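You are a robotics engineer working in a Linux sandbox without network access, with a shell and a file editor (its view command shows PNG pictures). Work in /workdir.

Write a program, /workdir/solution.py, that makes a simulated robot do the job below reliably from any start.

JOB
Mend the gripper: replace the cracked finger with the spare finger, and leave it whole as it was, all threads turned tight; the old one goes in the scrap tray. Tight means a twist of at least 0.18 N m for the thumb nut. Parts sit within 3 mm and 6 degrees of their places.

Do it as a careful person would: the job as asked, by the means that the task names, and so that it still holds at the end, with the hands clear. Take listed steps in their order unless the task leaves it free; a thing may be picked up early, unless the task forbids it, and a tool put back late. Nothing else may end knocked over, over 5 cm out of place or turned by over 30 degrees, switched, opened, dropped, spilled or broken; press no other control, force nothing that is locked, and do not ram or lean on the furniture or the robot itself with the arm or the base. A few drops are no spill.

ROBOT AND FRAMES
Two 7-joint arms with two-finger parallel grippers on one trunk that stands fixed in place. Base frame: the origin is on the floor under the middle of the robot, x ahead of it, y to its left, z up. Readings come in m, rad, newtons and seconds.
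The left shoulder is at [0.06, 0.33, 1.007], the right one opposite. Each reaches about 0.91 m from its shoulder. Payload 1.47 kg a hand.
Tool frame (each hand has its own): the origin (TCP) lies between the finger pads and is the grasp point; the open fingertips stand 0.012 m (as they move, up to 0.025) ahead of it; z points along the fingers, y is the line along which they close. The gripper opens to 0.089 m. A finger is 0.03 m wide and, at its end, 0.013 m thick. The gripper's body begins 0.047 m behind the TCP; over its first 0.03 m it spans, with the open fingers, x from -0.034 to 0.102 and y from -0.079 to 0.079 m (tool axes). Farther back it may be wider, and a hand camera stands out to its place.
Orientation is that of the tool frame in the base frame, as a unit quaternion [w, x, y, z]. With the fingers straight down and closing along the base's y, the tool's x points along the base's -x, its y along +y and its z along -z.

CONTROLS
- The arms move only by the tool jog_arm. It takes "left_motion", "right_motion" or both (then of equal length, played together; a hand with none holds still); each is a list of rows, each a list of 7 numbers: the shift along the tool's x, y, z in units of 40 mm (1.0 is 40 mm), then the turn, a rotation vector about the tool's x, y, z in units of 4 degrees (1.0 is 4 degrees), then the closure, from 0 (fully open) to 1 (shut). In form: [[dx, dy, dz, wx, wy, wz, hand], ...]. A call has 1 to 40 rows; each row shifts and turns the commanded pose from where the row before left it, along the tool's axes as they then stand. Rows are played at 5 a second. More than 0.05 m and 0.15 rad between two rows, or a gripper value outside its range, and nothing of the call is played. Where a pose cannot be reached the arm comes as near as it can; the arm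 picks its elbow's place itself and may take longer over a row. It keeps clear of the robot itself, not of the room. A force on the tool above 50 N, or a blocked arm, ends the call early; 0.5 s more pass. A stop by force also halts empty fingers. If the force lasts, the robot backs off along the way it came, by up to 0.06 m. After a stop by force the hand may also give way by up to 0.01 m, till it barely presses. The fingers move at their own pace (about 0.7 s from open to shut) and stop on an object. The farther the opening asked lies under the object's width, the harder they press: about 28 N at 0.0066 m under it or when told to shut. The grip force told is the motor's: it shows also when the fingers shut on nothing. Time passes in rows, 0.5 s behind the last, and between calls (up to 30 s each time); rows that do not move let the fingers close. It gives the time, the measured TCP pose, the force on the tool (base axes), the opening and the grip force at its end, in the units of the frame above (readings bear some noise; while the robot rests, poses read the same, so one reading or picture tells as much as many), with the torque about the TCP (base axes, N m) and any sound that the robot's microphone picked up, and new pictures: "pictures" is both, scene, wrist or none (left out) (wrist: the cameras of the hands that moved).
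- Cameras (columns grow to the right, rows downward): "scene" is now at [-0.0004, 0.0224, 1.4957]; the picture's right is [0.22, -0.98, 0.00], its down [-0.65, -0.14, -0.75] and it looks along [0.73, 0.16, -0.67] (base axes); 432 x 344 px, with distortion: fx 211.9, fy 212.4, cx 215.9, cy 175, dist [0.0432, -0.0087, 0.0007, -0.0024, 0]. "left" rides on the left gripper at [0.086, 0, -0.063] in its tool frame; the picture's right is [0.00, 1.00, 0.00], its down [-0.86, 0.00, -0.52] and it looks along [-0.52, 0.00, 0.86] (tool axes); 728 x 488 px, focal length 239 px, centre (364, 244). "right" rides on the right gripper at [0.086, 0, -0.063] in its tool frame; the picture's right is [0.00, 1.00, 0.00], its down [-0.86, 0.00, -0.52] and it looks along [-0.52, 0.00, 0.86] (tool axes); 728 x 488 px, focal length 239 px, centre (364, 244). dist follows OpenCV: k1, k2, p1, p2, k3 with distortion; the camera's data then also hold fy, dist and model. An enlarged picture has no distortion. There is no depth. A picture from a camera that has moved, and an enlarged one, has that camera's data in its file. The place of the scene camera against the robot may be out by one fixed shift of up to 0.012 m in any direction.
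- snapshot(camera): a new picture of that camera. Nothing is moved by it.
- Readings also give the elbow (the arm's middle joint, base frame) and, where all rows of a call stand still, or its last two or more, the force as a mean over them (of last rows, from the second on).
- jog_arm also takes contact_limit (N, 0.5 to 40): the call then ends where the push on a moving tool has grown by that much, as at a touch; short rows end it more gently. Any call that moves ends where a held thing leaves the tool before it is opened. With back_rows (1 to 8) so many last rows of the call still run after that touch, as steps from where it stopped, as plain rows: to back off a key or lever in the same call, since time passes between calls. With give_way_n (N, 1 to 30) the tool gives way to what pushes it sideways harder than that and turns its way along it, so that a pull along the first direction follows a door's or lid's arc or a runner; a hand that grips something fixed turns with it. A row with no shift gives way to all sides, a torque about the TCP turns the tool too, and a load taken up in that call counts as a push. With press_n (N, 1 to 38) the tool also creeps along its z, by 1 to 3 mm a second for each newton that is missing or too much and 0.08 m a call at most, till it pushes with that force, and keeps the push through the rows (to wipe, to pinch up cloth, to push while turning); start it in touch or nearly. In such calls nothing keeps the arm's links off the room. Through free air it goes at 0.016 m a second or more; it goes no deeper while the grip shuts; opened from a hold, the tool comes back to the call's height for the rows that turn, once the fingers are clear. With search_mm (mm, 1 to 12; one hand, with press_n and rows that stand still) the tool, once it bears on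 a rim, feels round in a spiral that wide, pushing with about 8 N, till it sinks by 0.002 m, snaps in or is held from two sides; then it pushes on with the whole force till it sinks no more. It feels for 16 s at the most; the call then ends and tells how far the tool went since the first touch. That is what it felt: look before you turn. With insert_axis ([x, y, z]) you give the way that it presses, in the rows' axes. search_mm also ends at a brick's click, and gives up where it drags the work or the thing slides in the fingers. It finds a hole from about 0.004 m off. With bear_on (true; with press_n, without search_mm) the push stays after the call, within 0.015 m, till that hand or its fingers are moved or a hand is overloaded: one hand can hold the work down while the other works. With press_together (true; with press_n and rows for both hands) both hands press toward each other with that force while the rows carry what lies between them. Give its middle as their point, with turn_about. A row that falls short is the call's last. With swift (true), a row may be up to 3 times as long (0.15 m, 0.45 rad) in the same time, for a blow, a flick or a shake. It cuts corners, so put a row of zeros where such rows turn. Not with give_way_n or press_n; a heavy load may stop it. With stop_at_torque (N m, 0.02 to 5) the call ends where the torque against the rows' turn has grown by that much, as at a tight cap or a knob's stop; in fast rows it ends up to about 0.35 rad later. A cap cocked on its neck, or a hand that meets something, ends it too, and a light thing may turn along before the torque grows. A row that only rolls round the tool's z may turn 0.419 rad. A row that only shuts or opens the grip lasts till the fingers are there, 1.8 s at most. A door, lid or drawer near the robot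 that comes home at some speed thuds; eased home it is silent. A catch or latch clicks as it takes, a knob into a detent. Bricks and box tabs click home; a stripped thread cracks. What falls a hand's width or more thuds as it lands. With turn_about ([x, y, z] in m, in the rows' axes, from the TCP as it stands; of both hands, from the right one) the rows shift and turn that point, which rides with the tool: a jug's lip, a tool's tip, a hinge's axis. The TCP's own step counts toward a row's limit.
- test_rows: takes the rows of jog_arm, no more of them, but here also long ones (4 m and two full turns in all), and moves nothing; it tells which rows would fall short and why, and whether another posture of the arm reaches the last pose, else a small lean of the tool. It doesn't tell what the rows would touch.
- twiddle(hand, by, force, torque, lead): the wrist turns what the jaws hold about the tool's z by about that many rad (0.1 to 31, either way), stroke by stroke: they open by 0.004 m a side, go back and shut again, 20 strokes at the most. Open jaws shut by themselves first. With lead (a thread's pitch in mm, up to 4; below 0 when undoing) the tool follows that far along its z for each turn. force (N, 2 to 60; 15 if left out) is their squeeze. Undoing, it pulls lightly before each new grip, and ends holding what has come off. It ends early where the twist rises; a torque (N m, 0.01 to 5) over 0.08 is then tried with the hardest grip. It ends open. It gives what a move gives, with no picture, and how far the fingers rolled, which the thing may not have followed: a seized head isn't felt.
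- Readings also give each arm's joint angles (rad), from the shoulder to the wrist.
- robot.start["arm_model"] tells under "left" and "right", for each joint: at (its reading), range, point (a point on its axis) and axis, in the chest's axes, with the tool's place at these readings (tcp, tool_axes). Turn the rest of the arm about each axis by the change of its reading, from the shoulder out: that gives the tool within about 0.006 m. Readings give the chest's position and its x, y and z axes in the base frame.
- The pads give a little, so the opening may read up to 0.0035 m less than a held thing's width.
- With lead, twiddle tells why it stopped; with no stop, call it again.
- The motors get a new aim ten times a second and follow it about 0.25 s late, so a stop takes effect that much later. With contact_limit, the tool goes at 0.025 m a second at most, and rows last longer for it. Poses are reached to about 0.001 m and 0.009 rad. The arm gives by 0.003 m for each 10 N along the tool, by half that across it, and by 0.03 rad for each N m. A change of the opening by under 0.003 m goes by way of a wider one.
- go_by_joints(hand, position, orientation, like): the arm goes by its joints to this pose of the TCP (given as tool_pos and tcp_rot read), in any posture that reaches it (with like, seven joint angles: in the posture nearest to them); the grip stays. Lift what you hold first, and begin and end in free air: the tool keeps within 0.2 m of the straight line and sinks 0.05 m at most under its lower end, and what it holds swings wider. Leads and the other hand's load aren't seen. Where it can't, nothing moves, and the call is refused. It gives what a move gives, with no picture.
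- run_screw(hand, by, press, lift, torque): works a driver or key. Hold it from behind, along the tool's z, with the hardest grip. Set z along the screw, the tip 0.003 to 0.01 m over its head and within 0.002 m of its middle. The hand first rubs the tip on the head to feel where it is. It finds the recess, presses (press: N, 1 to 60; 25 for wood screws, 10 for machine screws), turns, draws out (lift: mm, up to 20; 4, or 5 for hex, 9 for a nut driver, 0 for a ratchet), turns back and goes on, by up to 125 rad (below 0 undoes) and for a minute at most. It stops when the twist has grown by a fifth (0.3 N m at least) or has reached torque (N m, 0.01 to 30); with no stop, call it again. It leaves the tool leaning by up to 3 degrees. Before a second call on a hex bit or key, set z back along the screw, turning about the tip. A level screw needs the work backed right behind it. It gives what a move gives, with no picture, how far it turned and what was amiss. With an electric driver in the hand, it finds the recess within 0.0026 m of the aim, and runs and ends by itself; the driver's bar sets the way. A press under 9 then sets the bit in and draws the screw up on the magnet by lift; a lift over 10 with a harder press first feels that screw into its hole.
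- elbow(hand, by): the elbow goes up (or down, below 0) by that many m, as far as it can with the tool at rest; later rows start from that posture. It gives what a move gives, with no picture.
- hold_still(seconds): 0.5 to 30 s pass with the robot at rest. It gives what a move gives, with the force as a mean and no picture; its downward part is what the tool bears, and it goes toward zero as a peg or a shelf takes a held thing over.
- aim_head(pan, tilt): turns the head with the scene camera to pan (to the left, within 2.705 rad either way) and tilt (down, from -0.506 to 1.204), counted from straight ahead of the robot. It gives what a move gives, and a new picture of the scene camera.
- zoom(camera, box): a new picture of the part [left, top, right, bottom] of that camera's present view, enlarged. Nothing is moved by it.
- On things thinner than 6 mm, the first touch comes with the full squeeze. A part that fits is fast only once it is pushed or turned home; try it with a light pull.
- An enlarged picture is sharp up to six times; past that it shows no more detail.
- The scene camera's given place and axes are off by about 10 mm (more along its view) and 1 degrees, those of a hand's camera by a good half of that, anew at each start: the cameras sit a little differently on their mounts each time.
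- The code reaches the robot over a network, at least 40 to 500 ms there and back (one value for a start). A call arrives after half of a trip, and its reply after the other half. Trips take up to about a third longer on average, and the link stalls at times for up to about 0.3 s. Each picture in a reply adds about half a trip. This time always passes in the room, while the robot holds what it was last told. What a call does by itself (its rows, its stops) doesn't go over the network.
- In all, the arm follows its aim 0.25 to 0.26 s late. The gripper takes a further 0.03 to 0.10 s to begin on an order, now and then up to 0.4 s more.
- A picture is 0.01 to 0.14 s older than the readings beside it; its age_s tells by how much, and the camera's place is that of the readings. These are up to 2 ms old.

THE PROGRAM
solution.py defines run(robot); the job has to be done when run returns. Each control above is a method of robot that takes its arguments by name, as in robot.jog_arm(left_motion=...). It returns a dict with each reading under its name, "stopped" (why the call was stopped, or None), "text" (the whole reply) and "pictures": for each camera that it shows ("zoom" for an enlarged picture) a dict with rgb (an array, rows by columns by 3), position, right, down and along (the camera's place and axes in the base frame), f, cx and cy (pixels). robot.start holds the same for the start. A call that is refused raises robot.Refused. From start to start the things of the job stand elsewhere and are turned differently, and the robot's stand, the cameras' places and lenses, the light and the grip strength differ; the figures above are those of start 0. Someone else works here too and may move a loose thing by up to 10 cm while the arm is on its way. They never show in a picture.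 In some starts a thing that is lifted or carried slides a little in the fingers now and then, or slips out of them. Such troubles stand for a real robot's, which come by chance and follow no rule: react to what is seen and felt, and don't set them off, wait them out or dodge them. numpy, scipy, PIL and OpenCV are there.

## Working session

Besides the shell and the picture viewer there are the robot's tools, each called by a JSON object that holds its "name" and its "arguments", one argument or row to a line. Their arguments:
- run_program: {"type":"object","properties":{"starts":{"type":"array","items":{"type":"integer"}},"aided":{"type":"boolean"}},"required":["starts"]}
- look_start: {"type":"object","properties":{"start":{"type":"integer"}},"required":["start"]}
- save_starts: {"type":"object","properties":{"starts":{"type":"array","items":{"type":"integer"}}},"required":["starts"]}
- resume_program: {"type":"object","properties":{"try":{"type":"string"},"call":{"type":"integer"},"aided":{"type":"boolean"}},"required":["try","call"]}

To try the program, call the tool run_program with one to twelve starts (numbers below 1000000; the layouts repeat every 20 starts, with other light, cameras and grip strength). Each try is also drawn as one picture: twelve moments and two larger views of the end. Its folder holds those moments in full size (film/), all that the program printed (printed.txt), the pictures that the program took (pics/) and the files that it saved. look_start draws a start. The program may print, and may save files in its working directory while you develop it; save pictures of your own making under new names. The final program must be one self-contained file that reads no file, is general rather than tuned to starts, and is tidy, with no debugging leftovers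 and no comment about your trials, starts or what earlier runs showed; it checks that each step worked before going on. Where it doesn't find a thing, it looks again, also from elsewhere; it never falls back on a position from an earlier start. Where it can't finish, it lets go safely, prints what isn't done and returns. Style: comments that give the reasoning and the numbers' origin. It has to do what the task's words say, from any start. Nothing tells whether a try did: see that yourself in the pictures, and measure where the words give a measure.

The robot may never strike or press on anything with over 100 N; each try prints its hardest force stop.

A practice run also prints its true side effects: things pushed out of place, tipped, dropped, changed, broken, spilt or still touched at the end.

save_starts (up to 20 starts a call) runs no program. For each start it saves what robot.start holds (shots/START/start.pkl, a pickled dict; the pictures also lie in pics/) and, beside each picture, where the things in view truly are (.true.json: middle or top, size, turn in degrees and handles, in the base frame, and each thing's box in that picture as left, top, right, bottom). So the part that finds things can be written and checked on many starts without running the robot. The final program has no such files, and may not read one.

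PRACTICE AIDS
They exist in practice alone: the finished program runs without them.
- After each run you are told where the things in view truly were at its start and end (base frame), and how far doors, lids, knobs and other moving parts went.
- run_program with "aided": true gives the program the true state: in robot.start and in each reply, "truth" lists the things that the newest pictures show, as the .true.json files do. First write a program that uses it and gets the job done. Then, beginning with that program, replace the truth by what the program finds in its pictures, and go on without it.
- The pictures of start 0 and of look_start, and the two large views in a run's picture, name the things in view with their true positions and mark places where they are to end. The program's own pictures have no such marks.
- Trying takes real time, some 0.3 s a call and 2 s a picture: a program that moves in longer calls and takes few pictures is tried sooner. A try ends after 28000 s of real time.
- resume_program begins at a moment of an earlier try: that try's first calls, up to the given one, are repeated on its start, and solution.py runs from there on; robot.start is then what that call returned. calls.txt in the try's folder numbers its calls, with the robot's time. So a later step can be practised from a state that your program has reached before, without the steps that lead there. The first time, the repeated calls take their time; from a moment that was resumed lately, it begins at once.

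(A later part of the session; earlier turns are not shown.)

```bash
cd /workdir && cat src/60_bench.py
```

```text
# ---------------------------------------------------------------- looking round the bench

BENCH_HEIGHT = 0.74  # usual for a bench, and only a guess to search by: the fixture gives the true one


class Bench:
    """Knows where the things lie, looks for them, and moves the hands among them."""

    def __init__(self, robot):
        self.robot = robot
        self.arms = [Arm(robot, "left"), Arm(robot, "right")]
        self.whole = fixture(sides=(-1, 1))  # as it is to be,
        self.fixture = self.whole            # and, once the side is known, without the loose parts
        self.tray = tray()
        self.nut = thumb_nut()
        self.collar = collar()
        self.old = finger("cracked finger", "beige")
        self.spare = finger("spare finger", "orange")
        self.side = None    # of the cracked finger: 1 is the fixture's left, -1 its right
        self.sightings = 1  # of the fixture, so far

    @property
    def stud(self):
        """The pose on the bench under the cracked finger's stud."""
        return self.fixture.pose @ Pose((0, self.side * STUD_Y, 0))

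    def on_bench(self, point):
        return np.array([*point[:2], self.fixture.pose.p[2]])

    def things(self, but=None):
        for arm in self.arms:
            if arm.part:
                arm.part.pose = arm.pose @ arm.hold
        everything = (self.fixture, self.tray, self.nut, self.collar, self.old, self.spare)
        return [thing for thing in everything if thing.pose and thing is not but]

    def terrain(self, but=None):
        return Terrain(self.fixture.pose, self.things(but))

    def parking(self, but):
        """The terrain for a part that is put aside: it must not lie where the new finger will cover it."""
        return Terrain(self.fixture.pose, [self.whole, *self.things(but)])

    def blockers(self, but=None):
        return [(thing.pose, thing.boxes) for thing in self.things(but)]

    def nearest_arm(self, point):
        return min(self.arms, key=lambda arm: np.linalg.norm(point - arm.shoulder))

    def seat(self, part):
        """The part's pose on the stud; for the nut, where it rests on the thread's first turn."""
        height = {self.nut: NUT_SEAT + THREAD, self.collar: COLLAR_SEAT}.get(part, FINGER_SEAT)
        return self.stud.shifted(height * UP)

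    def on_stud(self, pose):
        return np.linalg.norm((pose.p - self.stud.p)[:2]) < 0.004 and pose.p[2] - self.stud.p[2] > 0.04

    # -- moving

    def rest(self, arm):
        """Takes a hand out of the way: high, and a little outside its shoulder."""
        if not arm.resting:
            goal = downward(arm.shoulder + (0.32, arm.sign * 0.06, 0.04), arm.sign * 0.2)
            if self.fixture.pose:
                self.fly(arm, goal)
            else:
                arm.move(*arm.way_to(goal)[1:])
            if arm.pose.apart(goal)[0] < 0.1:  # by its joints the arm needs free air
                arm.unwind(goal)
            arm.resting = True

    def safe_heights(self, arm, way, opening=None):
        """For these poses, the heights that keep hand and load 0.009 over all that is known within 0.012.

        That allows for the arm's lag and for a load that slides. Away from its start the hand also
        stays over the height of the tray: someone may have moved it. Room is left for this opening too.
        """
        terrain = self.terrain(but=arm.part)
        body = np.vstack([hand_body(round(width, 3)) for width in {arm.opening, opening or arm.opening}])
        if arm.part:
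            body = np.vstack([body, arm.hold(arm.part.body)])
        heights = []
        for pose in way:
            unseen = self.tray.height * min(1.0, pose.apart(way[0])[0] / 0.15 + (arm.part is None))
            rise = max(terrain.depth(pose(body), 0.012), self.fixture.pose.p[2] + unseen - pose(body)[:, 2].min())
            heights.append(pose.p[2] + rise + 0.009)
        heights = ndimage.maximum_filter1d(heights, 3)
        return np.minimum(np.maximum.accumulate(heights), np.maximum.accumulate(heights[::-1])[::-1])  # no dips

    def clear(self, arm, opening=None):
        """Raises the hand out from among the things and, if asked, sets the fingers there."""
        for _ in range(2):  # the first go may be stopped for a load that it has lost
            rise = self.safe_heights(arm, [arm.pose], opening)[0] - arm.pose.p[2]
            if rise < 0.004 or arm.move(arm.raised(rise)):
                break
        if opening:
            arm.set_fingers(opening)

    def fly(self, arm, goal):
        """Goes to goal, or as low over it as is safe. A load is kept low, so it has not far to fall.

        Tells whether the arm could reach that far.
        """
        way = arm.way_to(goal)
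        way = [Pose([*pose.p[:2], height if arm.part else max(height, pose.p[2])], pose.R)
               for pose, height in zip(way, self.safe_heights(arm, way))]
        if not arm.move(*way, *[goal] * bool(goal.p[2] > way[-1].p[2])):
            arm.feel(arm.raised(0.02))
            raise Trouble(f"the {arm.side} arm was stopped on its way")
        return arm.is_over(goal, 0.012, 0.08)

    def go(self, arm, goal, opening=None):
        """Flies one hand to goal, with the other out of the way and, if asked, the fingers set."""
        for other in self.arms:
            if other is not arm:
                self.rest(other)
        if opening and abs(arm.opening - opening) > 0.003:
            self.clear(arm, opening)
        if not self.fly(arm, goal):
            arm.missed.append(goal)
            self.rest(arm)
            self.fly(arm, goal)

    def overlook(self, arm, point):
        """Brings the hand's camera about 0.24 over a point of the bench, leaning out if that is beyond the arm.

        From there it sees about 0.25 to each side, at 1 mm a pixel.
        """
        bearing, terrain = arm.bearing(point), self.terrain(but=arm.part)
        poses = [(back + lean, downward(level(self.on_bench(point), bearing)((-back, 0, 0.17)), bearing, 0.1 + lean))
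                 for back in np.arange(0, 0.4, 0.04) for lean in (back, 2 * back)]
        pose, _ = cheapest(poses, lambda pose: arm.strain(pose) + terrain.crowding(pose(hand_body(WIDEST)), (0.02,)))
        if pose:
            self.go(arm, pose)
            if not arm.part:
                arm.calibrate()

    # -- measuring

    def measure(self, arm, thing, guesses):
        """Fits the thing in enlarged pictures and returns its pose, or None if it is not there.

        Each guess is a pose, the frame in which that may be shifted and turned, and by how much.
        The likeliest come first; a later one must fit clearly better.
        """
        blockers = self.blockers(None if thing is self.fixture else thing)
        best, to_beat, pictured = None, GOOD_FIT, None
        for pose, frame, doubt in guesses:
            if pictured is None or pose.apart(pictured)[0] > 0.01:
                view, pictured = arm.look(padded(pose(thing.outline[:, 0]), max(doubt[:3]) + 0.004), blockers), pose
            fitted, share = fit_outline(view, carried(thing.edges(pose), frame.inverse()), frame, doubt)
            pose = fitted @ frame.inverse() @ pose
            if share > to_beat and (thing is self.fixture or self.plausible(view, thing, pose)):
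                best, to_beat = pose, share + 0.07
                if share > SURE_FIT:
                    break
        return best

    def plausible(self, view, part, pose):
        """Whether a fitted part is above the bench, shows its colour, and is not its twin on the sound side.

        The collar must show its face: edge on, it is two grey lines, which much else would fit.
        """
        if part is self.collar and abs(unit(pose.p - view.camera.p) @ pose.R[:, 2]) < 0.15:
            return False
        twin = self.seat(part).nudged((0, -2 * self.side * STUD_Y, 0, 0, 0, 0))
        return (pose(part.body)[:, 2].min() > self.stud.p[2] - 0.005 and colour_fit(view, part.spots, pose) >= 0.5
                and np.linalg.norm(pose(part.middle) - twin(part.middle)) > 0.025)

    def guesses_near(self, part, pose):
        """The ways in which a part may lie within a few mm of this pose.

        One camera sees depth poorly, so the doubt is kept small wherever the stud or the bench fixes the part.
        """
        swivel = 0.3 * abs(np.sin(pose.tilt)) if part.round else 0.09
        if self.on_stud(pose):  # there it can only sit higher, tip and swivel
            pose = level(pose.p, pose.yaw)
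            yield pose, pose, (0.002, 0.002, 0.006, 0.06, 0.15, swivel)
            yield pose, pose, (0.002, 0.002, 0.012, 0.06, 0.25, 8 * swivel)
            return
        middle = pose(part.middle)
        frame, rise = level(middle, pose.yaw), self.terrain(but=part).depth(middle[None], 0)
        floor = middle + rise * UP if self.stud.p[2] - middle[2] < rise < 0.006 else self.on_bench(middle)
        lying = part.lying(part.settled(pose.R), floor)
        head = level(lying(part.grips[0][0]))
        for turn in (0, np.pi) if part.round and swivel > 0.1 else (0,):  # on its side the nut looks much alike either way
            turned = head @ level(np.zeros(3), turn) @ head.inverse() @ lying
            yield turned, frame, (0.007, 0.007, 0.0009, 0.008, 0.008, swivel)
        yield pose, frame, (0.008, 0.008, 0.012, 0.3, 0.25, swivel)  # it leans on something

    def guesses_round(self, arm, part, middle, reach):
        """Guesses for a loose part: its last place, then any attitude on the bench.

        One that fell from higher than the tray may also lie on the fixture or, if it is long, lean on something.
        """
        searches = [(self.on_bench(middle), reach, 0)]
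        if part.pose:
            yield from self.guesses_near(part, part.pose)
            if part.pose.p[2] - self.stud.p[2] > self.tray.height:
                searches.append((self.fixture.pose((0, 0, COLLAR_SEAT - 0.004)), 0.09, 0))
                pitches = () if part.round else (0.4, -0.4, 0.8, -0.8)
                searches += [(self.on_bench(part.pose(part.middle)), 0.1, pitch) for pitch in pitches]
        view = arm.look(blockers=self.blockers(part))
        for (centre, reach, pitch), tilt in itertools.product(searches, part.rests):
            for guess, score in itertools.islice(sweep(view, part, part.attitudes(tilt, pitch), centre, reach), 3):
                if score > FAIR_SCORE:
                    yield from self.guesses_near(part, guess)

    def inspect(self, arm):
        """Measures how the held part sits. Between the pads it can slide in x and z and pivot about y."""
        pivot = arm.pose @ Pose((0, 0, tip_reach(arm.opening) - 0.005))
        pose = self.measure(arm, arm.part, [(arm.pose @ arm.hold, pivot, (far, 0.0006, far, 0.01, 50 * far, 0.01))
                                            for far in (0.005, 0.012)])
        if pose:
            arm.hold = arm.pose.inverse() @ pose
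        return pose is not None

    def align(self, arm):
        """Corrects the hand's place by the fixture in its picture: the reading is only good to a mm."""
        seen = self.measure(arm, self.fixture, [(self.fixture.pose, self.fixture.pose, [0.003] * 3 + [0.008] * 3)])
        if seen:
            top = self.stud((0, 0, STUD_TOP))
            error = seen(self.fixture.pose.inverse()(top)) - top
            self.sightings += 1  # the fixture's place is the mean of all sightings
            self.fixture.pose = self.fixture.pose.shifted(error / self.sightings)
            arm.pose = arm.pose.shifted(error / self.sightings - error)

    # -- finding

    def find_fixture(self):
        """Finds the fixture from the head, then measures it with the nearer hand."""
        picture = self.robot.start["pictures"]["scene"]
        for pan in (None, 0.0, 0.7, -0.7):
            if pan is not None:
                for arm in self.arms:
                    self.rest(arm)
                picture = self.robot.aim_head(pan=pan, tilt=0.8)["pictures"]["scene"]
            if self.spot_fixture(View(picture)) and self.measure_fixture():
                return
        raise Trouble("the gripper to be mended was not found")

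    def spot_fixture(self, view):
        """The head's picture gives the fixture to about 0.04; its fingers face the robot."""
        bearing = np.arctan2(view.camera.R[1, 2], view.camera.R[0, 2])
        middle = level((0, 0, BENCH_HEIGHT), bearing)((0.65, 0, 0))  # 0.5 round this spans the arms' reach
        attitudes = [level(np.zeros(3), bearing + turn) for turn in np.radians(np.arange(-75, 76, 3))]
        rough, _ = next(sweep(view, self.fixture, attitudes, middle, 0.5, 0.003))
        box = view.frame(padded(rough(self.fixture.outline[:, 0]), 0.12))
        near = View(self.robot.zoom(camera="scene", box=box)["pictures"]["zoom"])
        pose, score = next(sweep(near, self.fixture, attitudes, rough.p, 0.08, 0.002))
        self.fixture.pose = pose if score > FAIR_SCORE else None
        return score > FAIR_SCORE

    def measure_fixture(self):
        """Measures the fixture from close by and sees which finger is the cracked one. Tells whether it was there."""
        rough = self.fixture.pose
        arm = self.nearest_arm(rough.p)
        self.overlook(arm, rough((-0.02, 0, 0)))
        view = arm.look()
        attitudes = [level(np.zeros(3), rough.yaw + turn) for turn in np.radians(np.arange(-12, 13, 2))]
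        guess, _ = next(sweep(view, self.fixture, attitudes, rough.p, 0.07))
        self.fixture.pose = guess
        pose = self.measure(arm, self.fixture, [(guess, guess, (0.005, 0.005, 0.008, 0.008, 0.008, 0.04))])
        self.whole.pose = pose and level(pose((0, 0, STUD_TOP)) - STUD_TOP * UP, pose.yaw)
        if pose is None:
            return False

        # The sound finger is orange like the spare; the cracked one has faded to beige.
        spots = [(colour, point) for colour, point in self.spare.spots if colour == "orange" and point[0] < -0.02]
        orange = {side: colour_fit(view, spots, pose @ Pose((0, side * STUD_Y, FINGER_SEAT))) for side in (-1, 1)}
        sound = max(orange, key=orange.get)
        if orange[sound] - orange[-sound] < 0.4:
            raise Trouble("it cannot be seen which finger is the cracked one")
        self.fixture, self.side = fixture(sides=(sound,)), -sound
        self.fixture.pose = self.whole.pose
        self.old.pose, self.collar.pose = self.seat(self.old), self.seat(self.collar)
        self.nut.pose = self.stud.shifted(NUT_SEAT * UP)
        return True

    def spot(self, arm, thing, middle, reach):
        """Looks for a loose thing this far round a point, from where the hand is. Tells whether it was seen."""
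        if thing is self.tray:
            pose = self.spot_tray(arm.look(blockers=self.blockers(thing)), middle, reach)
        else:
            pose = self.measure(arm, thing, self.guesses_round(arm, thing, middle, reach))
        thing.pose = pose or thing.pose
        return pose is not None

    def spot_tray(self, view, middle, reach):
        """For the tray the sweep's 2 or 3 mm will do. Half hidden, it is given the benefit of its last place."""
        attitudes = [level(np.zeros(3), yaw) for yaw in np.radians(np.arange(0, 180, 3))]
        pose, score = next(sweep(view, self.tray, attitudes, self.on_bench(middle), reach))
        if self.tray.pose:
            _, unmoved = next(sweep(view, self.tray, [Pose(np.zeros(3), self.tray.pose.R)], self.tray.pose.p, 0.003))
            if unmoved > 0.75 * score:
                pose = self.tray.pose
        return pose if score > FAIR_SCORE else None

    def review(self, arm):
        """Looks again at the loose things near the hand: one may have been moved, by 0.1 at most, into its way."""
        for thing in self.things(but=self.fixture):
            if thing is not arm.part and not self.on_stud(thing.pose) and np.linalg.norm(thing.pose.p - arm.pose.p) < 0.2:
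                self.spot(arm, thing, thing.pose.p, 0.12)

    def spot_from_above(self, thing, place):
        """Looks for a loose thing from over this place, with the nearer hand unless the other holds something."""
        arm = next((arm for arm in self.arms if arm.part), self.nearest_arm(place))
        self.overlook(arm, place)
        return self.spot(arm, thing, place, 0.25)

    def find(self, thing, arm):
        """Looks for a loose thing from where the hand is, from over its last place, then all over the bench.

        Tells whether the first look was enough.
        """
        if self.spot(arm, thing, arm.pose.p, 0.25):
            return True
        places = [thing.pose.p] if thing.pose else []
        places += [self.fixture.pose((x, y, 0)) for x in (-0.02, -0.16, 0.12) for y in (0, -0.2, 0.2, -0.4, 0.4, -0.6, 0.6)]
        if any(self.spot_from_above(thing, place) for place in places):
            return False
        raise Trouble(f"the {thing.name} was not found")
```

{"name": "run_program", "arguments": {
  "starts": [5000,5001,5002,5003,5004,5005,5006,5007,5008,5009,5010,5017]
}}

```text
start 5000: the program ran to its end; ended at 630 s after 173 calls; force stops 0; side effects: none; picture: runs/043_start5000/film.png
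truly, at the start (base frame, m): orange finger middle [0.621, 0.136, 0.794], turned -90.0 degrees; clamp collar middle [0.657, 0.136, 0.804], turned -90.0 degrees; spare finger middle [0.54, -0.102, 0.746], turned -169.0 degrees; clamp collar middle [0.657, 0.064, 0.804], turned -90.0 degrees; thumb nut middle [0.657, 0.136, 0.817], turned -90.0 degrees; thumb nut middle [0.657, 0.064, 0.817], turned -90.0 degrees; cracked finger middle [0.621, 0.064, 0.794], turned -90.0 degrees; scrap tray top [0.66, 0.34, 0.744], turned 90.0 degrees
truly, at the end (base frame, m): orange finger middle [0.621, 0.136, 0.794], turned -90.0 degrees; spare finger middle [0.621, 0.064, 0.794], turned -90.0 degrees; clamp collar middle [0.658, 0.064, 0.804], turned -111.0 degrees; thumb nut middle [0.657, 0.136, 0.817], turned -90.0 degrees; thumb nut middle [0.657, 0.064, 0.817], turned -127.0 degrees; cracked finger middle [0.661, 0.343, 0.75], turned -90.0 degrees; scrap tray top [0.66, 0.34, 0.744], turned 90.0 degrees; scrap tray middle [0.66, 0.34, 0.754], turned -90.0 degrees
The gripper is mended.

start 5001: the program ran to its end; ended at 620 s after 173 calls; force stops 0; side effects: none; picture: runs/043_start5001/film.png
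truly, at the start (base frame, m): orange finger middle [0.62, 0.136, 0.794], turned -90.0 degrees; clamp collar middle [0.657, 0.136, 0.804], turned -90.0 degrees; spare finger middle [0.68, -0.135, 0.746], turned 57.0 degrees; clamp collar middle [0.657, 0.064, 0.804], turned -90.0 degrees; thumb nut middle [0.657, 0.136, 0.817], turned -90.0 degrees; thumb nut middle [0.657, 0.064, 0.817], turned -90.0 degrees; cracked finger middle [0.62, 0.064, 0.794], turned -90.0 degrees; scrap tray top [0.66, 0.34, 0.744], turned 90.0 degrees; scrap tray middle [0.66, 0.34, 0.754], turned -90.0 degrees
truly, at the end (base frame, m): orange finger middle [0.62, 0.136, 0.794], turned -90.0 degrees; spare finger middle [0.621, 0.064, 0.794], turned -90.0 degrees; clamp collar middle [0.657, 0.064, 0.804], turned -135.0 degrees; thumb nut middle [0.657, 0.136, 0.817], turned -90.0 degrees; thumb nut middle [0.657, 0.064, 0.817], turned -153.0 degrees; cracked finger middle [0.658, 0.343, 0.75], turned -90.0 degrees; scrap tray top [0.66, 0.34, 0.744], turned 90.0 degrees; scrap tray middle [0.66, 0.34, 0.754], turned -90.0 degrees
The gripper is mended.

start 5002: the program ran to its end; ended at 605 s after 196 calls; force stops 0; side effects: none; picture: runs/043_start5002/film.png
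truly, at the start (base frame, m): orange finger middle [0.621, 0.036, 0.794], turned -90.0 degrees; clamp collar middle [0.657, 0.036, 0.804], turned -90.0 degrees; spare finger middle [0.603, -0.207, 0.746], turned 105.0 degrees; clamp collar middle [0.657, -0.036, 0.804], turned -90.0 degrees; thumb nut middle [0.657, 0.036, 0.817], turned -90.0 degrees; thumb nut middle [0.657, -0.036, 0.817], turned -90.0 degrees; cracked finger middle [0.621, -0.036, 0.794], turned -90.0 degrees; scrap tray top [0.66, 0.24, 0.744], turned 90.0 degrees; scrap tray middle [0.66, 0.24, 0.754], turned -90.0 degrees
truly, at the end (base frame, m): orange finger middle [0.621, 0.036, 0.794], turned -90.0 degrees; spare finger middle [0.621, -0.036, 0.794], turned -90.0 degrees; clamp collar middle [0.658, -0.036, 0.804], turned -94.0 degrees; thumb nut middle [0.657, 0.036, 0.817], turned -90.0 degrees; thumb nut middle [0.657, -0.036, 0.817], turned 4.0 degrees; cracked finger middle [0.663, 0.24, 0.75], turned -90.0 degrees; scrap tray top [0.66, 0.24, 0.744], turned 90.0 degrees; scrap tray middle [0.66, 0.24, 0.754], turned -90.0 degrees
The gripper is mended.

start 5003: the program ran to its end; ended at 669 s after 232 calls; force stops 0; side effects: none; picture: runs/043_start5003/film.png
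truly, at the start (base frame, m): orange finger middle [0.67, 0.036, 0.794], turned -90.0 degrees; clamp collar middle [0.707, 0.036, 0.804], turned -90.0 degrees; spare finger middle [0.672, -0.227, 0.746], turned -73.0 degrees; clamp collar middle [0.707, -0.036, 0.804], turned -90.0 degrees; thumb nut middle [0.707, 0.036, 0.817], turned -90.0 degrees; thumb nut middle [0.707, -0.036, 0.817], turned -90.0 degrees; cracked finger middle [0.671, -0.036, 0.794], turned -90.0 degrees; scrap tray top [0.649, 0.121, 0.744], turned -19.0 degrees; scrap tray middle [0.649, 0.121, 0.754], turned 161.0 degrees
truly, at the end (base frame, m): orange finger middle [0.67, 0.036, 0.794], turned -90.0 degrees; clamp collar middle [0.707, 0.036, 0.804], turned -90.0 degrees; spare finger middle [0.671, -0.036, 0.794], turned -90.0 degrees; clamp collar middle [0.707, -0.036, 0.804], turned -71.0 degrees; thumb nut middle [0.707, 0.036, 0.817], turned -90.0 degrees; thumb nut middle [0.707, -0.036, 0.817], turned -132.0 degrees; cracked finger middle [0.644, 0.114, 0.75], turned 173.0 degrees; scrap tray top [0.649, 0.121, 0.744], turned -19.0 degrees
Searching, as the cracked finger slipped out.
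The gripper is mended.

start 5004: the program ran to its end; ended at 634 s after 198 calls; force stops 0; side effects: none; picture: runs/043_start5004/film.png
truly, at the start (base frame, m): orange finger middle [0.67, 0.036, 0.794], turned -90.0 degrees; clamp collar middle [0.707, 0.036, 0.804], turned -90.0 degrees; spare finger middle [0.651, -0.196, 0.746], turned 121.0 degrees; clamp collar middle [0.707, -0.036, 0.804], turned -90.0 degrees; thumb nut middle [0.707, 0.036, 0.817], turned -90.0 degrees; thumb nut middle [0.707, -0.036, 0.817], turned -90.0 degrees; cracked finger middle [0.671, -0.036, 0.794], turned -90.0 degrees; scrap tray top [0.71, 0.24, 0.744], turned 90.0 degrees; scrap tray middle [0.71, 0.24, 0.754], turned -90.0 degrees
truly, at the end (base frame, m): orange finger middle [0.67, 0.036, 0.794], turned -90.0 degrees; spare finger middle [0.67, -0.036, 0.794], turned -90.0 degrees; clamp collar middle [0.706, -0.035, 0.804], turned -91.0 degrees; thumb nut middle [0.707, 0.036, 0.817], turned -90.0 degrees; thumb nut middle [0.707, -0.036, 0.817], turned 136.0 degrees; cracked finger middle [0.707, 0.238, 0.75], turned -90.0 degrees; scrap tray top [0.71, 0.24, 0.744], turned 90.0 degrees
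The gripper is mended.

start 5005: the program ran to its end; ended at 573 s after 198 calls; force stops 0; side effects: none; picture: runs/043_start5005/film.png
truly, at the start (base frame, m): orange finger middle [0.413, 0.464, 0.794], turned -45.0 degrees; clamp collar middle [0.439, 0.49, 0.804], turned -45.0 degrees; spare finger middle [0.643, 0.377, 0.746], turned -144.0 degrees; clamp collar middle [0.49, 0.439, 0.804], turned -45.0 degrees; thumb nut middle [0.439, 0.49, 0.817], turned -45.0 degrees; thumb nut middle [0.49, 0.439, 0.817], turned -45.0 degrees; cracked finger middle [0.464, 0.413, 0.794], turned -45.0 degrees; scrap tray top [0.379, 0.396, 0.744], turned -134.0 degrees; scrap tray middle [0.379, 0.396, 0.754], turned 46.0 degrees; leaflet middle [0.667, 0.721, 0.873], turned -53.0 degrees
truly, at the end (base frame, m): orange finger middle [0.413, 0.464, 0.794], turned -45.0 degrees; clamp collar middle [0.439, 0.49, 0.804], turned -45.0 degrees; spare finger middle [0.464, 0.414, 0.794], turned -45.0 degrees; clamp collar middle [0.49, 0.439, 0.804], turned -83.0 degrees; thumb nut middle [0.439, 0.49, 0.817], turned -45.0 degrees; thumb nut middle [0.49, 0.439, 0.817], turned 150.0 degrees; cracked finger middle [0.39, 0.389, 0.75], turned -135.0 degrees; scrap tray top [0.379, 0.396, 0.744], turned -134.0 degrees; scrap tray middle [0.379, 0.396, 0.754], turned 46.0 degrees
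The gripper is mended.

start 5006: the program ran to its end; ended at 564 s after 173 calls; force stops 0; side effects: none; picture: runs/043_start5006/film.png
truly, at the start (base frame, m): orange finger middle [0.449, 0.429, 0.794], turned -45.0 degrees; clamp collar middle [0.474, 0.455, 0.804], turned -45.0 degrees; spare finger middle [0.574, 0.222, 0.746], turned 162.0 degrees; clamp collar middle [0.525, 0.404, 0.804], turned -45.0 degrees; thumb nut middle [0.474, 0.455, 0.817], turned -45.0 degrees; thumb nut middle [0.525, 0.404, 0.817], turned -45.0 degrees; cracked finger middle [0.5, 0.378, 0.794], turned -45.0 degrees; scrap tray top [0.429, 0.36, 0.744], turned 26.0 degrees; scrap tray middle [0.429, 0.36, 0.754], turned -154.0 degrees; leaflet middle [0.67, 0.68, 0.873], turned -56.0 degrees
truly, at the end (base frame, m): orange finger middle [0.449, 0.429, 0.794], turned -45.0 degrees; clamp collar middle [0.474, 0.455, 0.804], turned -45.0 degrees; spare finger middle [0.499, 0.378, 0.794], turned -45.0 degrees; clamp collar middle [0.525, 0.404, 0.804], turned -78.0 degrees; thumb nut middle [0.474, 0.455, 0.817], turned -45.0 degrees; thumb nut middle [0.525, 0.404, 0.817], turned -158.0 degrees; cracked finger middle [0.418, 0.358, 0.75], turned -139.0 degrees; scrap tray top [0.429, 0.36, 0.744], turned 26.0 degrees; scrap tray middle [0.429, 0.36, 0.754], turned -154.0 degrees
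The gripper is mended.

start 5007: the program ran to its end; ended at 630 s after 178 calls; force stops 0; side effects: none; picture: runs/043_start5007/film.png
truly, at the start (base frame, m): orange finger middle [0.62, 0.036, 0.794], turned -90.0 degrees; clamp collar middle [0.657, 0.036, 0.804], turned -90.0 degrees; spare finger middle [0.616, -0.16, 0.746], turned -157.0 degrees; clamp collar middle [0.657, -0.036, 0.804], turned -90.0 degrees; thumb nut middle [0.657, 0.036, 0.817], turned -90.0 degrees; thumb nut middle [0.657, -0.036, 0.817], turned -90.0 degrees; cracked finger middle [0.621, -0.036, 0.794], turned -90.0 degrees; scrap tray top [0.572, 0.096, 0.744], turned 169.0 degrees; scrap tray middle [0.572, 0.096, 0.754], turned -11.0 degrees
truly, at the end (base frame, m): orange finger middle [0.62, 0.036, 0.794], turned -90.0 degrees; clamp collar middle [0.657, 0.036, 0.804], turned -90.0 degrees; spare finger middle [0.621, -0.036, 0.794], turned -90.0 degrees; clamp collar middle [0.656, -0.036, 0.804], turned -164.0 degrees; thumb nut middle [0.657, 0.036, 0.817], turned -90.0 degrees; thumb nut middle [0.657, -0.036, 0.817], turned -39.0 degrees; cracked finger middle [0.561, 0.1, 0.75], turned 168.0 degrees; scrap tray top [0.572, 0.096, 0.744], turned 169.0 degrees
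The gripper is mended.

start 5008: the program ran to its end; ended at 681 s after 244 calls; force stops 0; side effects: none; picture: runs/043_start5008/film.png
truly, at the start (base frame, m): orange finger middle [0.621, 0.036, 0.794], turned -90.0 degrees; clamp collar middle [0.657, 0.036, 0.804], turned -90.0 degrees; spare finger middle [0.737, -0.186, 0.746], turned 130.0 degrees; clamp collar middle [0.657, -0.036, 0.804], turned -90.0 degrees; thumb nut middle [0.657, 0.036, 0.817], turned -90.0 degrees; thumb nut middle [0.657, -0.036, 0.817], turned -90.0 degrees; cracked finger middle [0.621, -0.036, 0.794], turned -90.0 degrees; scrap tray top [0.66, 0.24, 0.744], turned 90.0 degrees; scrap tray middle [0.66, 0.24, 0.754], turned -90.0 degrees
truly, at the end (base frame, m): orange finger middle [0.621, 0.036, 0.794], turned -90.0 degrees; spare finger middle [0.62, -0.036, 0.794], turned -90.0 degrees; clamp collar middle [0.658, -0.036, 0.804], turned -72.0 degrees; thumb nut middle [0.657, 0.036, 0.817], turned -90.0 degrees; thumb nut middle [0.657, -0.036, 0.817], turned -168.0 degrees; cracked finger middle [0.661, 0.244, 0.75], turned -90.0 degrees; scrap tray top [0.66, 0.24, 0.744], turned 90.0 degrees; scrap tray middle [0.66, 0.24, 0.754], turned -90.0 degrees
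Searching, as the spare finger slipped out.
The gripper is mended.

start 5009: the program ran to its end; ended at 594 s after 189 calls; force stops 0; side effects: none; picture: runs/043_start5009/film.png
truly, at the start (base frame, m): orange finger middle [0.62, 0.036, 0.794], turned -90.0 degrees; spare finger middle [0.718, -0.199, 0.746], turned 125.0 degrees; clamp collar middle [0.657, -0.036, 0.804], turned -90.0 degrees; thumb nut middle [0.657, 0.036, 0.817], turned -90.0 degrees; thumb nut middle [0.657, -0.036, 0.817], turned -90.0 degrees; cracked finger middle [0.621, -0.036, 0.794], turned -90.0 degrees; scrap tray top [0.66, 0.24, 0.744], turned 90.0 degrees; scrap tray middle [0.66, 0.24, 0.754], turned -90.0 degrees
truly, at the end (base frame, m): orange finger middle [0.62, 0.036, 0.794], turned -90.0 degrees; spare finger middle [0.621, -0.036, 0.794], turned -90.0 degrees; clamp collar middle [0.657, -0.035, 0.804], turned -72.0 degrees; thumb nut middle [0.657, -0.036, 0.817], turned -141.0 degrees; cracked finger middle [0.661, 0.241, 0.75], turned -91.0 degrees; scrap tray top [0.66, 0.24, 0.744], turned 90.0 degrees; scrap tray middle [0.66, 0.24, 0.754], turned -90.0 degrees
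The gripper is mended.

start 5010: the program ran to its end; ended at 1062 s after 519 calls; force stops 0; side effects: gr nut r on the floor; picture: runs/043_start5010/film.png
truly, at the start (base frame, m): orange finger middle [0.621, 0.036, 0.794], turned -90.0 degrees; clamp collar middle [0.657, 0.036, 0.804], turned -90.0 degrees; spare finger middle [0.596, -0.26, 0.746], turned -83.0 degrees; clamp collar middle [0.657, -0.036, 0.804], turned -90.0 degrees; thumb nut middle [0.657, 0.036, 0.817], turned -90.0 degrees; thumb nut middle [0.657, -0.036, 0.817], turned -90.0 degrees; cracked finger middle [0.621, -0.036, 0.794], turned -90.0 degrees; scrap tray top [0.66, 0.24, 0.744], turned 90.0 degrees; scrap tray middle [0.66, 0.24, 0.754], turned -90.0 degrees
truly, at the end (base frame, m): orange finger middle [0.621, 0.036, 0.794], turned -90.0 degrees; spare finger middle [0.621, -0.036, 0.794], turned -90.0 degrees; thumb nut middle [0.657, 0.036, 0.817], turned -90.0 degrees; cracked finger middle [0.666, 0.24, 0.75], turned -90.0 degrees; scrap tray top [0.66, 0.24, 0.744], turned 90.0 degrees; scrap tray middle [0.66, 0.24, 0.754], turned -90.0 degrees
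Searching, as the thumb nut slipped out.
Searching, as the thumb nut slipped out.
Searching, as the thumb nut slipped out.
Searching, as the thumb nut slipped out.
Searching, as the thumb nut slipped out.
Searching, as the thumb nut slipped out.
Stopped, as the thumb nut could not be put on the stud.
Searching, as the thumb nut slipped out.
Stopped, as the thumb nut was not found.
Not done: put the thumb nut on; turn the thumb nut tight.

start 5017: the program ran to its end; ended at 646 s after 176 calls; force stops 0; side effects: none; picture: runs/043_start5017/film.png
truly, at the start (base frame, m): orange finger middle [0.62, 0.036, 0.794], turned -90.0 degrees; clamp collar middle [0.657, 0.036, 0.804], turned -90.0 degrees; spare finger middle [0.56, -0.244, 0.746], turned -147.0 degrees; clamp collar middle [0.657, -0.036, 0.804], turned -90.0 degrees; thumb nut middle [0.657, 0.036, 0.817], turned -90.0 degrees; thumb nut middle [0.657, -0.036, 0.817], turned -90.0 degrees; cracked finger middle [0.621, -0.036, 0.794], turned -90.0 degrees; scrap tray top [0.66, 0.24, 0.744], turned 90.0 degrees
truly, at the end (base frame, m): orange finger middle [0.62, 0.036, 0.794], turned -90.0 degrees; spare finger middle [0.621, -0.036, 0.794], turned -90.0 degrees; clamp collar middle [0.656, -0.036, 0.804], turned -93.0 degrees; thumb nut middle [0.657, 0.036, 0.817], turned -90.0 degrees; thumb nut middle [0.657, -0.036, 0.817], turned -121.0 degrees; cracked finger middle [0.66, 0.241, 0.75], turned -90.0 degrees; scrap tray top [0.66, 0.24, 0.744], turned 90.0 degrees; scrap tray middle [0.66, 0.24, 0.754], turned -90.0 degrees
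The gripper is mended.
```

```bash
cd /workdir && cat p.sh; python3 summ.py runs/043_start5010; wc -l runs/043_start5010/log.txt; grep -n -i "slip" runs/043_start5010/log.txt | head -20
```

```text
p () 
{ 
    awk -v a=$2 -v b=$3 '{n=substr($0,2,3)+0} n>=a&&n<=b' runs/$1/log.txt | cut -c1-${4:-175} | sed 's/^\(.....\).......\]/\1/; s/= measure //; s/  */ /g';
    echo
}
043_start5010 519 tw-14 tw-14 tw-7. T@41(z99) P:colR P:craL P:spaR T@100(z102) P:colR T@124(z90) P:thuR  RECOVER@140 tilt@148:thu180 P:thuR/23 tilt@151:thu180 tilt@155:thu179 tilt@156:thu179 tilt@158:thu97 tilt@162:thu90 P:thuR/23 tilt@164:thu90 tilt@168:thu90 tilt@169:thu90 SLID@171[-1.   0.   1.4]-1 P:thuR  RECOVER@183 tilt@191:thu180 P:thuR/23 tilt@194:thu180 tilt@198:thu180 tilt@199:thu166 SLID@199[-2.5 -0.1  4.3]-14 tilt@201:thu97 SLID@201[ 2.9  0.1 -4.5]14 tilt@205:thu90 P:thuR/12 tilt@207:thu90 P:thuR/12 tilt@209:thu90 tilt@213:thu90 tilt@214:thu90 tilt@216:thu19 P:thuR  RECOVER@228 tilt@237:thu90 P:thuL/23 tilt@242:thu90 tilt@246:thu90 tilt@247:thu90 OFF@248 [ 8.  19.1 -11.6] 2.038 SLID@254[-1.7  0.2  4.3]-6 P:thuR P:thuR  RECOVER@275 P:thuR RECOVER@290 DRAG@298 T@302(z52) tilt@311:thu86 tilt@318:thu53 P:thuR tilt@322:thu53 tilt@326:thu56 tilt@327:thu55 P:thuR  RECOVER@341 tilt@348:thu90 P:thuR/23 tilt@351:thu90 tilt@355:thu104 tilt@356:thu104 tilt@358:thu20 tilt@364:thu178 P:thuR/23 tilt@368:thu180 tilt@372:thu180 tilt@373:thu179 tilt@375:thu96 tilt@379:thu90 P:thuR/12 tilt@381:thu90 P:thuR/12 tilt@383:thu90 P:thuR/12 tilt@385:thu90 P:thuR/12 tilt@387:thu90 tilt@391:thu90 tilt@392:thu90 tilt@394:thu19 P:thuR RECOVER@405 SOUND@406 none@410:thu none@413:thu none@418:thu OFF@419 [-3.8 -4.9 -1.2] 0.004 OFF@421 [-0.7 4.6 -1.9] 0.006 none@423:thu OFF@424 [-0.4 -1.1 4.5] 0.003 none@428:thu none@433:thu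 none@438:thu none@443:thu none@448:thu none@451:thu none@456:thu none@461:thu none@466:thu none@471:thu none@476:thu none@481:thu none@489:thu none@492:thu none@497:thu none@502:thu none@507:thu OFF@510 [-2.1 -0.1 -4.4] 0.01 none@512:thu none@517:thu OFF@518 [ 2.8 -2.9 -2.2] 0.009 | gri0.68 spa0.72 thu0.64 col0.84 cra0.83 tray0.29
703 runs/043_start5010/log.txt
```

View /workdir/runs/043_start5010/film.png

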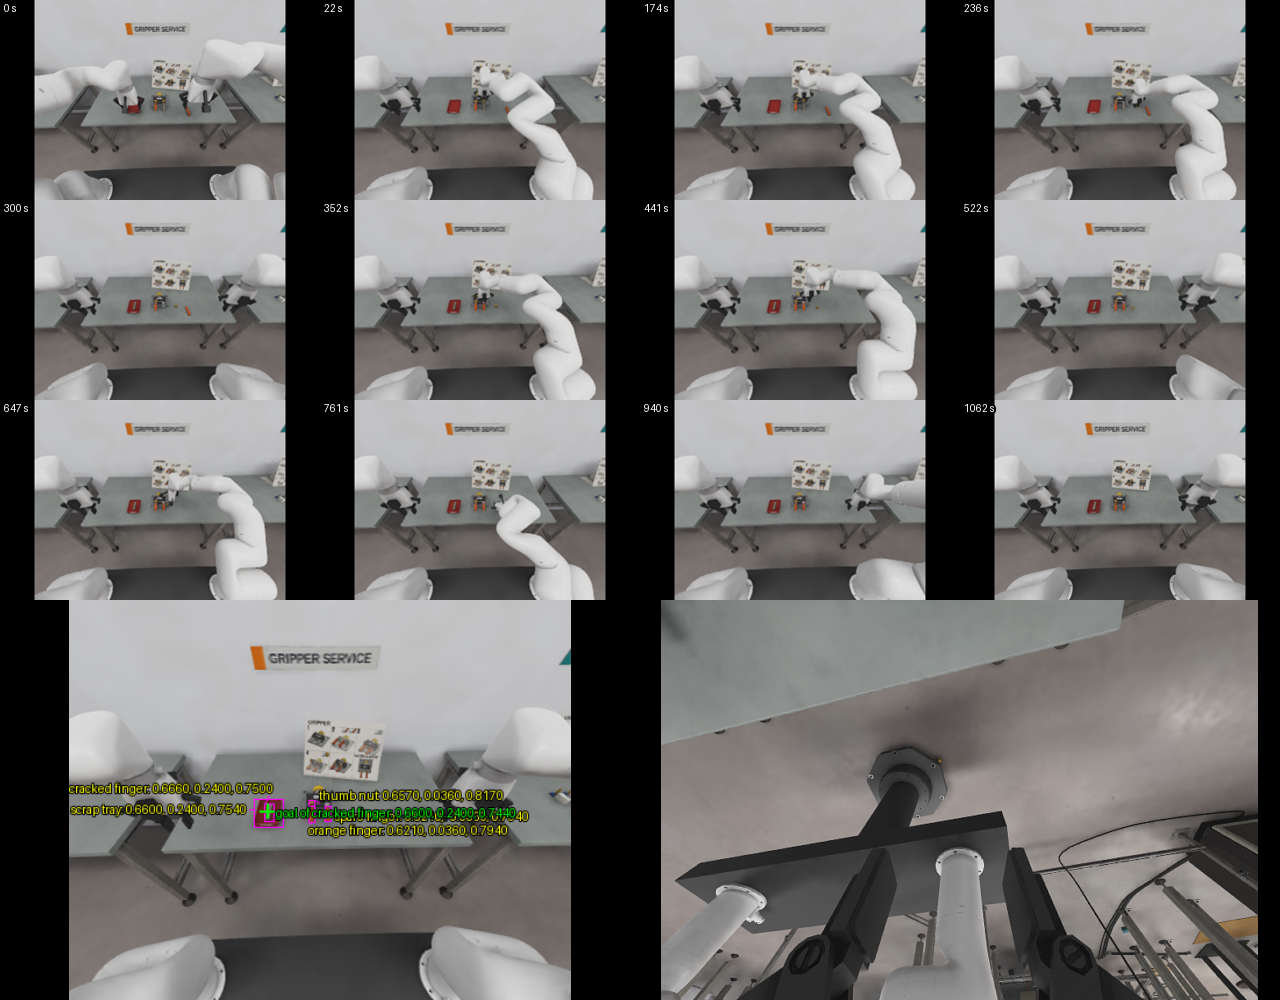

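```bash
cd /workdir && . ./p.sh; p 043_start5010 126 150 200 | sed 's/ q \[[^]]*\]//'; p 043_start5010 174 186 200 | sed 's/ q \[[^]]*\]//'; p 043_start5010 219 231 200 | sed 's/ q \[[^]]*\]//'
```

```text
[126 352.1] right gripper 0.95 [ 0.3 36.7 1. ] y0.0 t0.2
[127 352.1] right collar 0.94 [ 0.4 -0.8 60.8] y0.3 t0.4
[127 352.1] = inspect right True [ 0.9 0. 28.2] pitch 0.6
[128 353.8] jog r ri=2 [-0.5 -1.7 88.9] y0.3 t179.6 F [0 0 0] w 36.8 
[129 354.8] jog r ri=1 [-1. -1.1 98.5] y0.3 t179.6 F [ 1 0 -1] w 36.8 
[130 354.8] right gripper 0.96 [-0.4 38.1 -1.5] y0.0 t0.2
[130 354.8] > find collar right
[131 354.8] right collar 0.84 [-0.7 -0.8 59.6] y0.3 t4.1
[131 354.8] > bring thumb nut on the stud
[131 354.8] > pick thumb nut on the stud
[131 354.8] = plan_grasp thumb nut on the stud right [ 2.8 -124.2 27.9] y-7.0 t180.0 open 0.042
[132 356.6] jog r ri=2 [ -0.5 -3.6 100.2] y0.3 t179.6 F [0 1 0] w 42.1 
[133 359.1] jog r ri=9 [ 3.4 -124. 60.9] y-7.0 t179.9 F [0 0 0] w 41.6 
[133 359.1] > find thumb nut right
[134 359.1] right thumb nut 1.00 [ 2.2 -124.3 -0.2] y16.1 t0.0
[135 363.7] jog r ri=19 co=6 [ 0.2 -123.2 26.9] y-7.0 t179.9 F [0 0 0] w 41.6 
[136 365.1] jog r ri=2 [ 0.3 -123.2 27.2] y-7.0 t179.9 F [ 0 -1 0] w 25.3 
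[137 366.8] jog r ri=5 co=6 [ -0.2 -123.5 34. ] y-7.0 t179.9 F [ 0 0 -1] w 25.3 
[137 366.8] > place right on the stud
[137 366.8] > deliver right on the stud
[138 366.8] right thumb nut 0.78 [ 0.5 -123.6 6.5] y-7.0 t0.4
[138 366.8] = inspect right True [ 0.7 -0. 27.5] pitch 0.4
[139 369.4] jog r ri=10 [ -0.2 -35.4 112.5] y-2.0 t179.6 F [0 1 1] w 0.0 stopped in row 9 (right hand): the held thing left the tool
[140 370.5] > recover thumb nut right
[141 371.7] jog r ri=2 [ 0.6 -37.6 112. ] y-2.1 t179.7 F [-1 0 0] w 4.0 
[142 372.5] jog r ri=1 [ 1.3 -35.6 131.1] y-2.1 t179.8 F [-1 0 -1] w 4.0 
[143 374.0] jog r ri=2 [ 2. -37.5 133.9] y-2.1 t179.6 F [ 0 0 -1] w 60.5 
[143 374.0] > find thumb nut right
[148 374.0] right thumb nut 0.12 0.06 s0.59 0.47 0.81 s0.04 s0.03 s0.65 0.94 [-39.4 -81.6 18.3] y0.1 t179.9
[148 374.0] > pick thumb nut on the stud
[148 374.0] = plan_grasp thumb nut on the stud right [-32.4 -89.4 31.1] y-47.8 t157.1 open 0.042
[149 378.1] jog r ri=2 [ 2. -37.5 133.9] y-2.1 t179.6 F [0 0 0] w 42.4 
[150 380.5] jog r ri=9 [-33.8 -88.7 62.7] y-48.1 t157.2 F [ 1 0 -1] w 42.4 
[150 380.5] > find thumb nut right

[174 423.7] jog r ri=2 [ -57.1 -130. 62.5] y16.8 t119.7 F [0 0 0] w 39.3 
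[174 423.7] > find thumb nut right
[175 423.7] right thumb nut 0.86 [ -41.2 -125.1 -0.4] y16.7 t0.0
[175 423.7] > pick thumb nut on the stud
[175 423.7] = plan_grasp thumb nut on the stud right [ -41.2 -125.1 26.6] y17.0 t180.0 open 0.042
[176 427.9] jog r ri=15 [ -42. -123.8 63.5] y17.1 t179.9 F [0 1 0] w 39.3 
[176 427.9] > find thumb nut right
[177 427.9] right thumb nut 1.00 [ -43.6 -124.7 -0.3] y16.7 t0.0
[178 432.8] jog r ri=20 co=6 [ -42.3 -126.4 27.4] y17.1 t180.0 F [0 0 0] w 39.3 
[179 434.0] jog r ri=2 [ -42.3 -126.3 27.7] y17.1 t179.9 F [-1 0 0] w 25.3 
[180 435.6] jog r ri=5 co=6 [ -42.1 -125.5 35.8] y17.1 t179.9 F [1 0 1] w 25.3 
[180 435.6] > place right on the stud
[180 435.6] > deliver right on the stud
[181 435.6] right thumb nut 0.83 [ -42.1 -125.4 8.1] y17.1 t0.1
[181 435.6] = inspect right True [-0. -0.1 27.8] pitch 0.0
[182 438.2] jog r ri=10 [-19.8 -45.3 107.4] y7.0 t179.9 F [0 1 0] w 0.0 stopped in row 9 (right hand): the held thing left the tool
[183 439.3] > recover thumb nut right
[184 440.3] jog r ri=2 [-18.8 -48.6 107.2] y6.9 t179.8 F [1 0 0] w 4.0 
[185 441.1] jog r ri=1 [-18.7 -49. 127.2] y6.8 t179.8 F [0 0 0] w 4.0 
[186 442.5] jog r ri=2 [-18.5 -49.2 127.8] y6.9 t179.9 F [0 0 0] w 59.9 
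[186 442.5] > find thumb nut right

[219 492.5] jog r ri=2 [ -31.8 -126.9 63.7] y17.1 t120.0 F [ 0 -1 0] w 40.0 
[219 492.5] > find thumb nut right
[220 492.5] right thumb nut 0.86 [ -23.8 -124. 0.5] y21.6 t0.0
[220 492.5] > pick thumb nut on the stud
[220 492.5] = plan_grasp thumb nut on the stud right [ -23.8 -124. 27.5] y16.6 t180.0 open 0.042
[221 496.7] jog r ri=15 [ -23.4 -123.3 62.5] y16.5 t179.4 F [ 0 0 -1] w 40.0 
[221 496.7] > find thumb nut right
[222 496.7] right thumb nut 1.00 [ -23.9 -123.7 0.6] y21.6 t0.1
[223 501.4] jog r ri=19 co=6 [ -23.9 -123.1 28.6] y16.4 t179.7 F [1 0 0] w 40.0 
[224 502.6] jog r ri=2 [ -23.9 -123.1 28.6] y16.4 t179.7 F [0 0 0] w 25.9 
[225 504.3] jog r ri=5 co=6 [ -22.2 -124.4 36. ] y16.4 t179.7 F [ 0 0 -1] w 25.9 
[225 504.3] > place right on the stud
[225 504.3] > deliver right on the stud
[226 504.3] right thumb nut 0.89 [ -22. -124.4 8.2] y16.4 t0.4
[226 504.3] = inspect right True [ 0.3 -0. 27.8] pitch -0.1
[227 507.2] jog r ri=10 [ -7.1 -16.3 113.4] y2.7 t179.4 F [ 0 2 -1] w 0.0 stopped in row 10 (right hand): the held thing left the tool
[228 508.3] > recover thumb nut right
[229 509.5] jog r ri=2 [ -6.2 -19.5 111.4] y2.5 t179.4 F [0 1 0] w 3.9 
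[230 510.5] jog r ri=1 [ -6.2 -20.4 132.6] y2.5 t179.4 F [0 0 0] w 3.9 
[231 512.1] jog r ri=2 [ -6.3 -20.3 132.7] y2.5 t179.4 F [-1 1 0] w 59.8 
[231 512.1] > find thumb nut right
```

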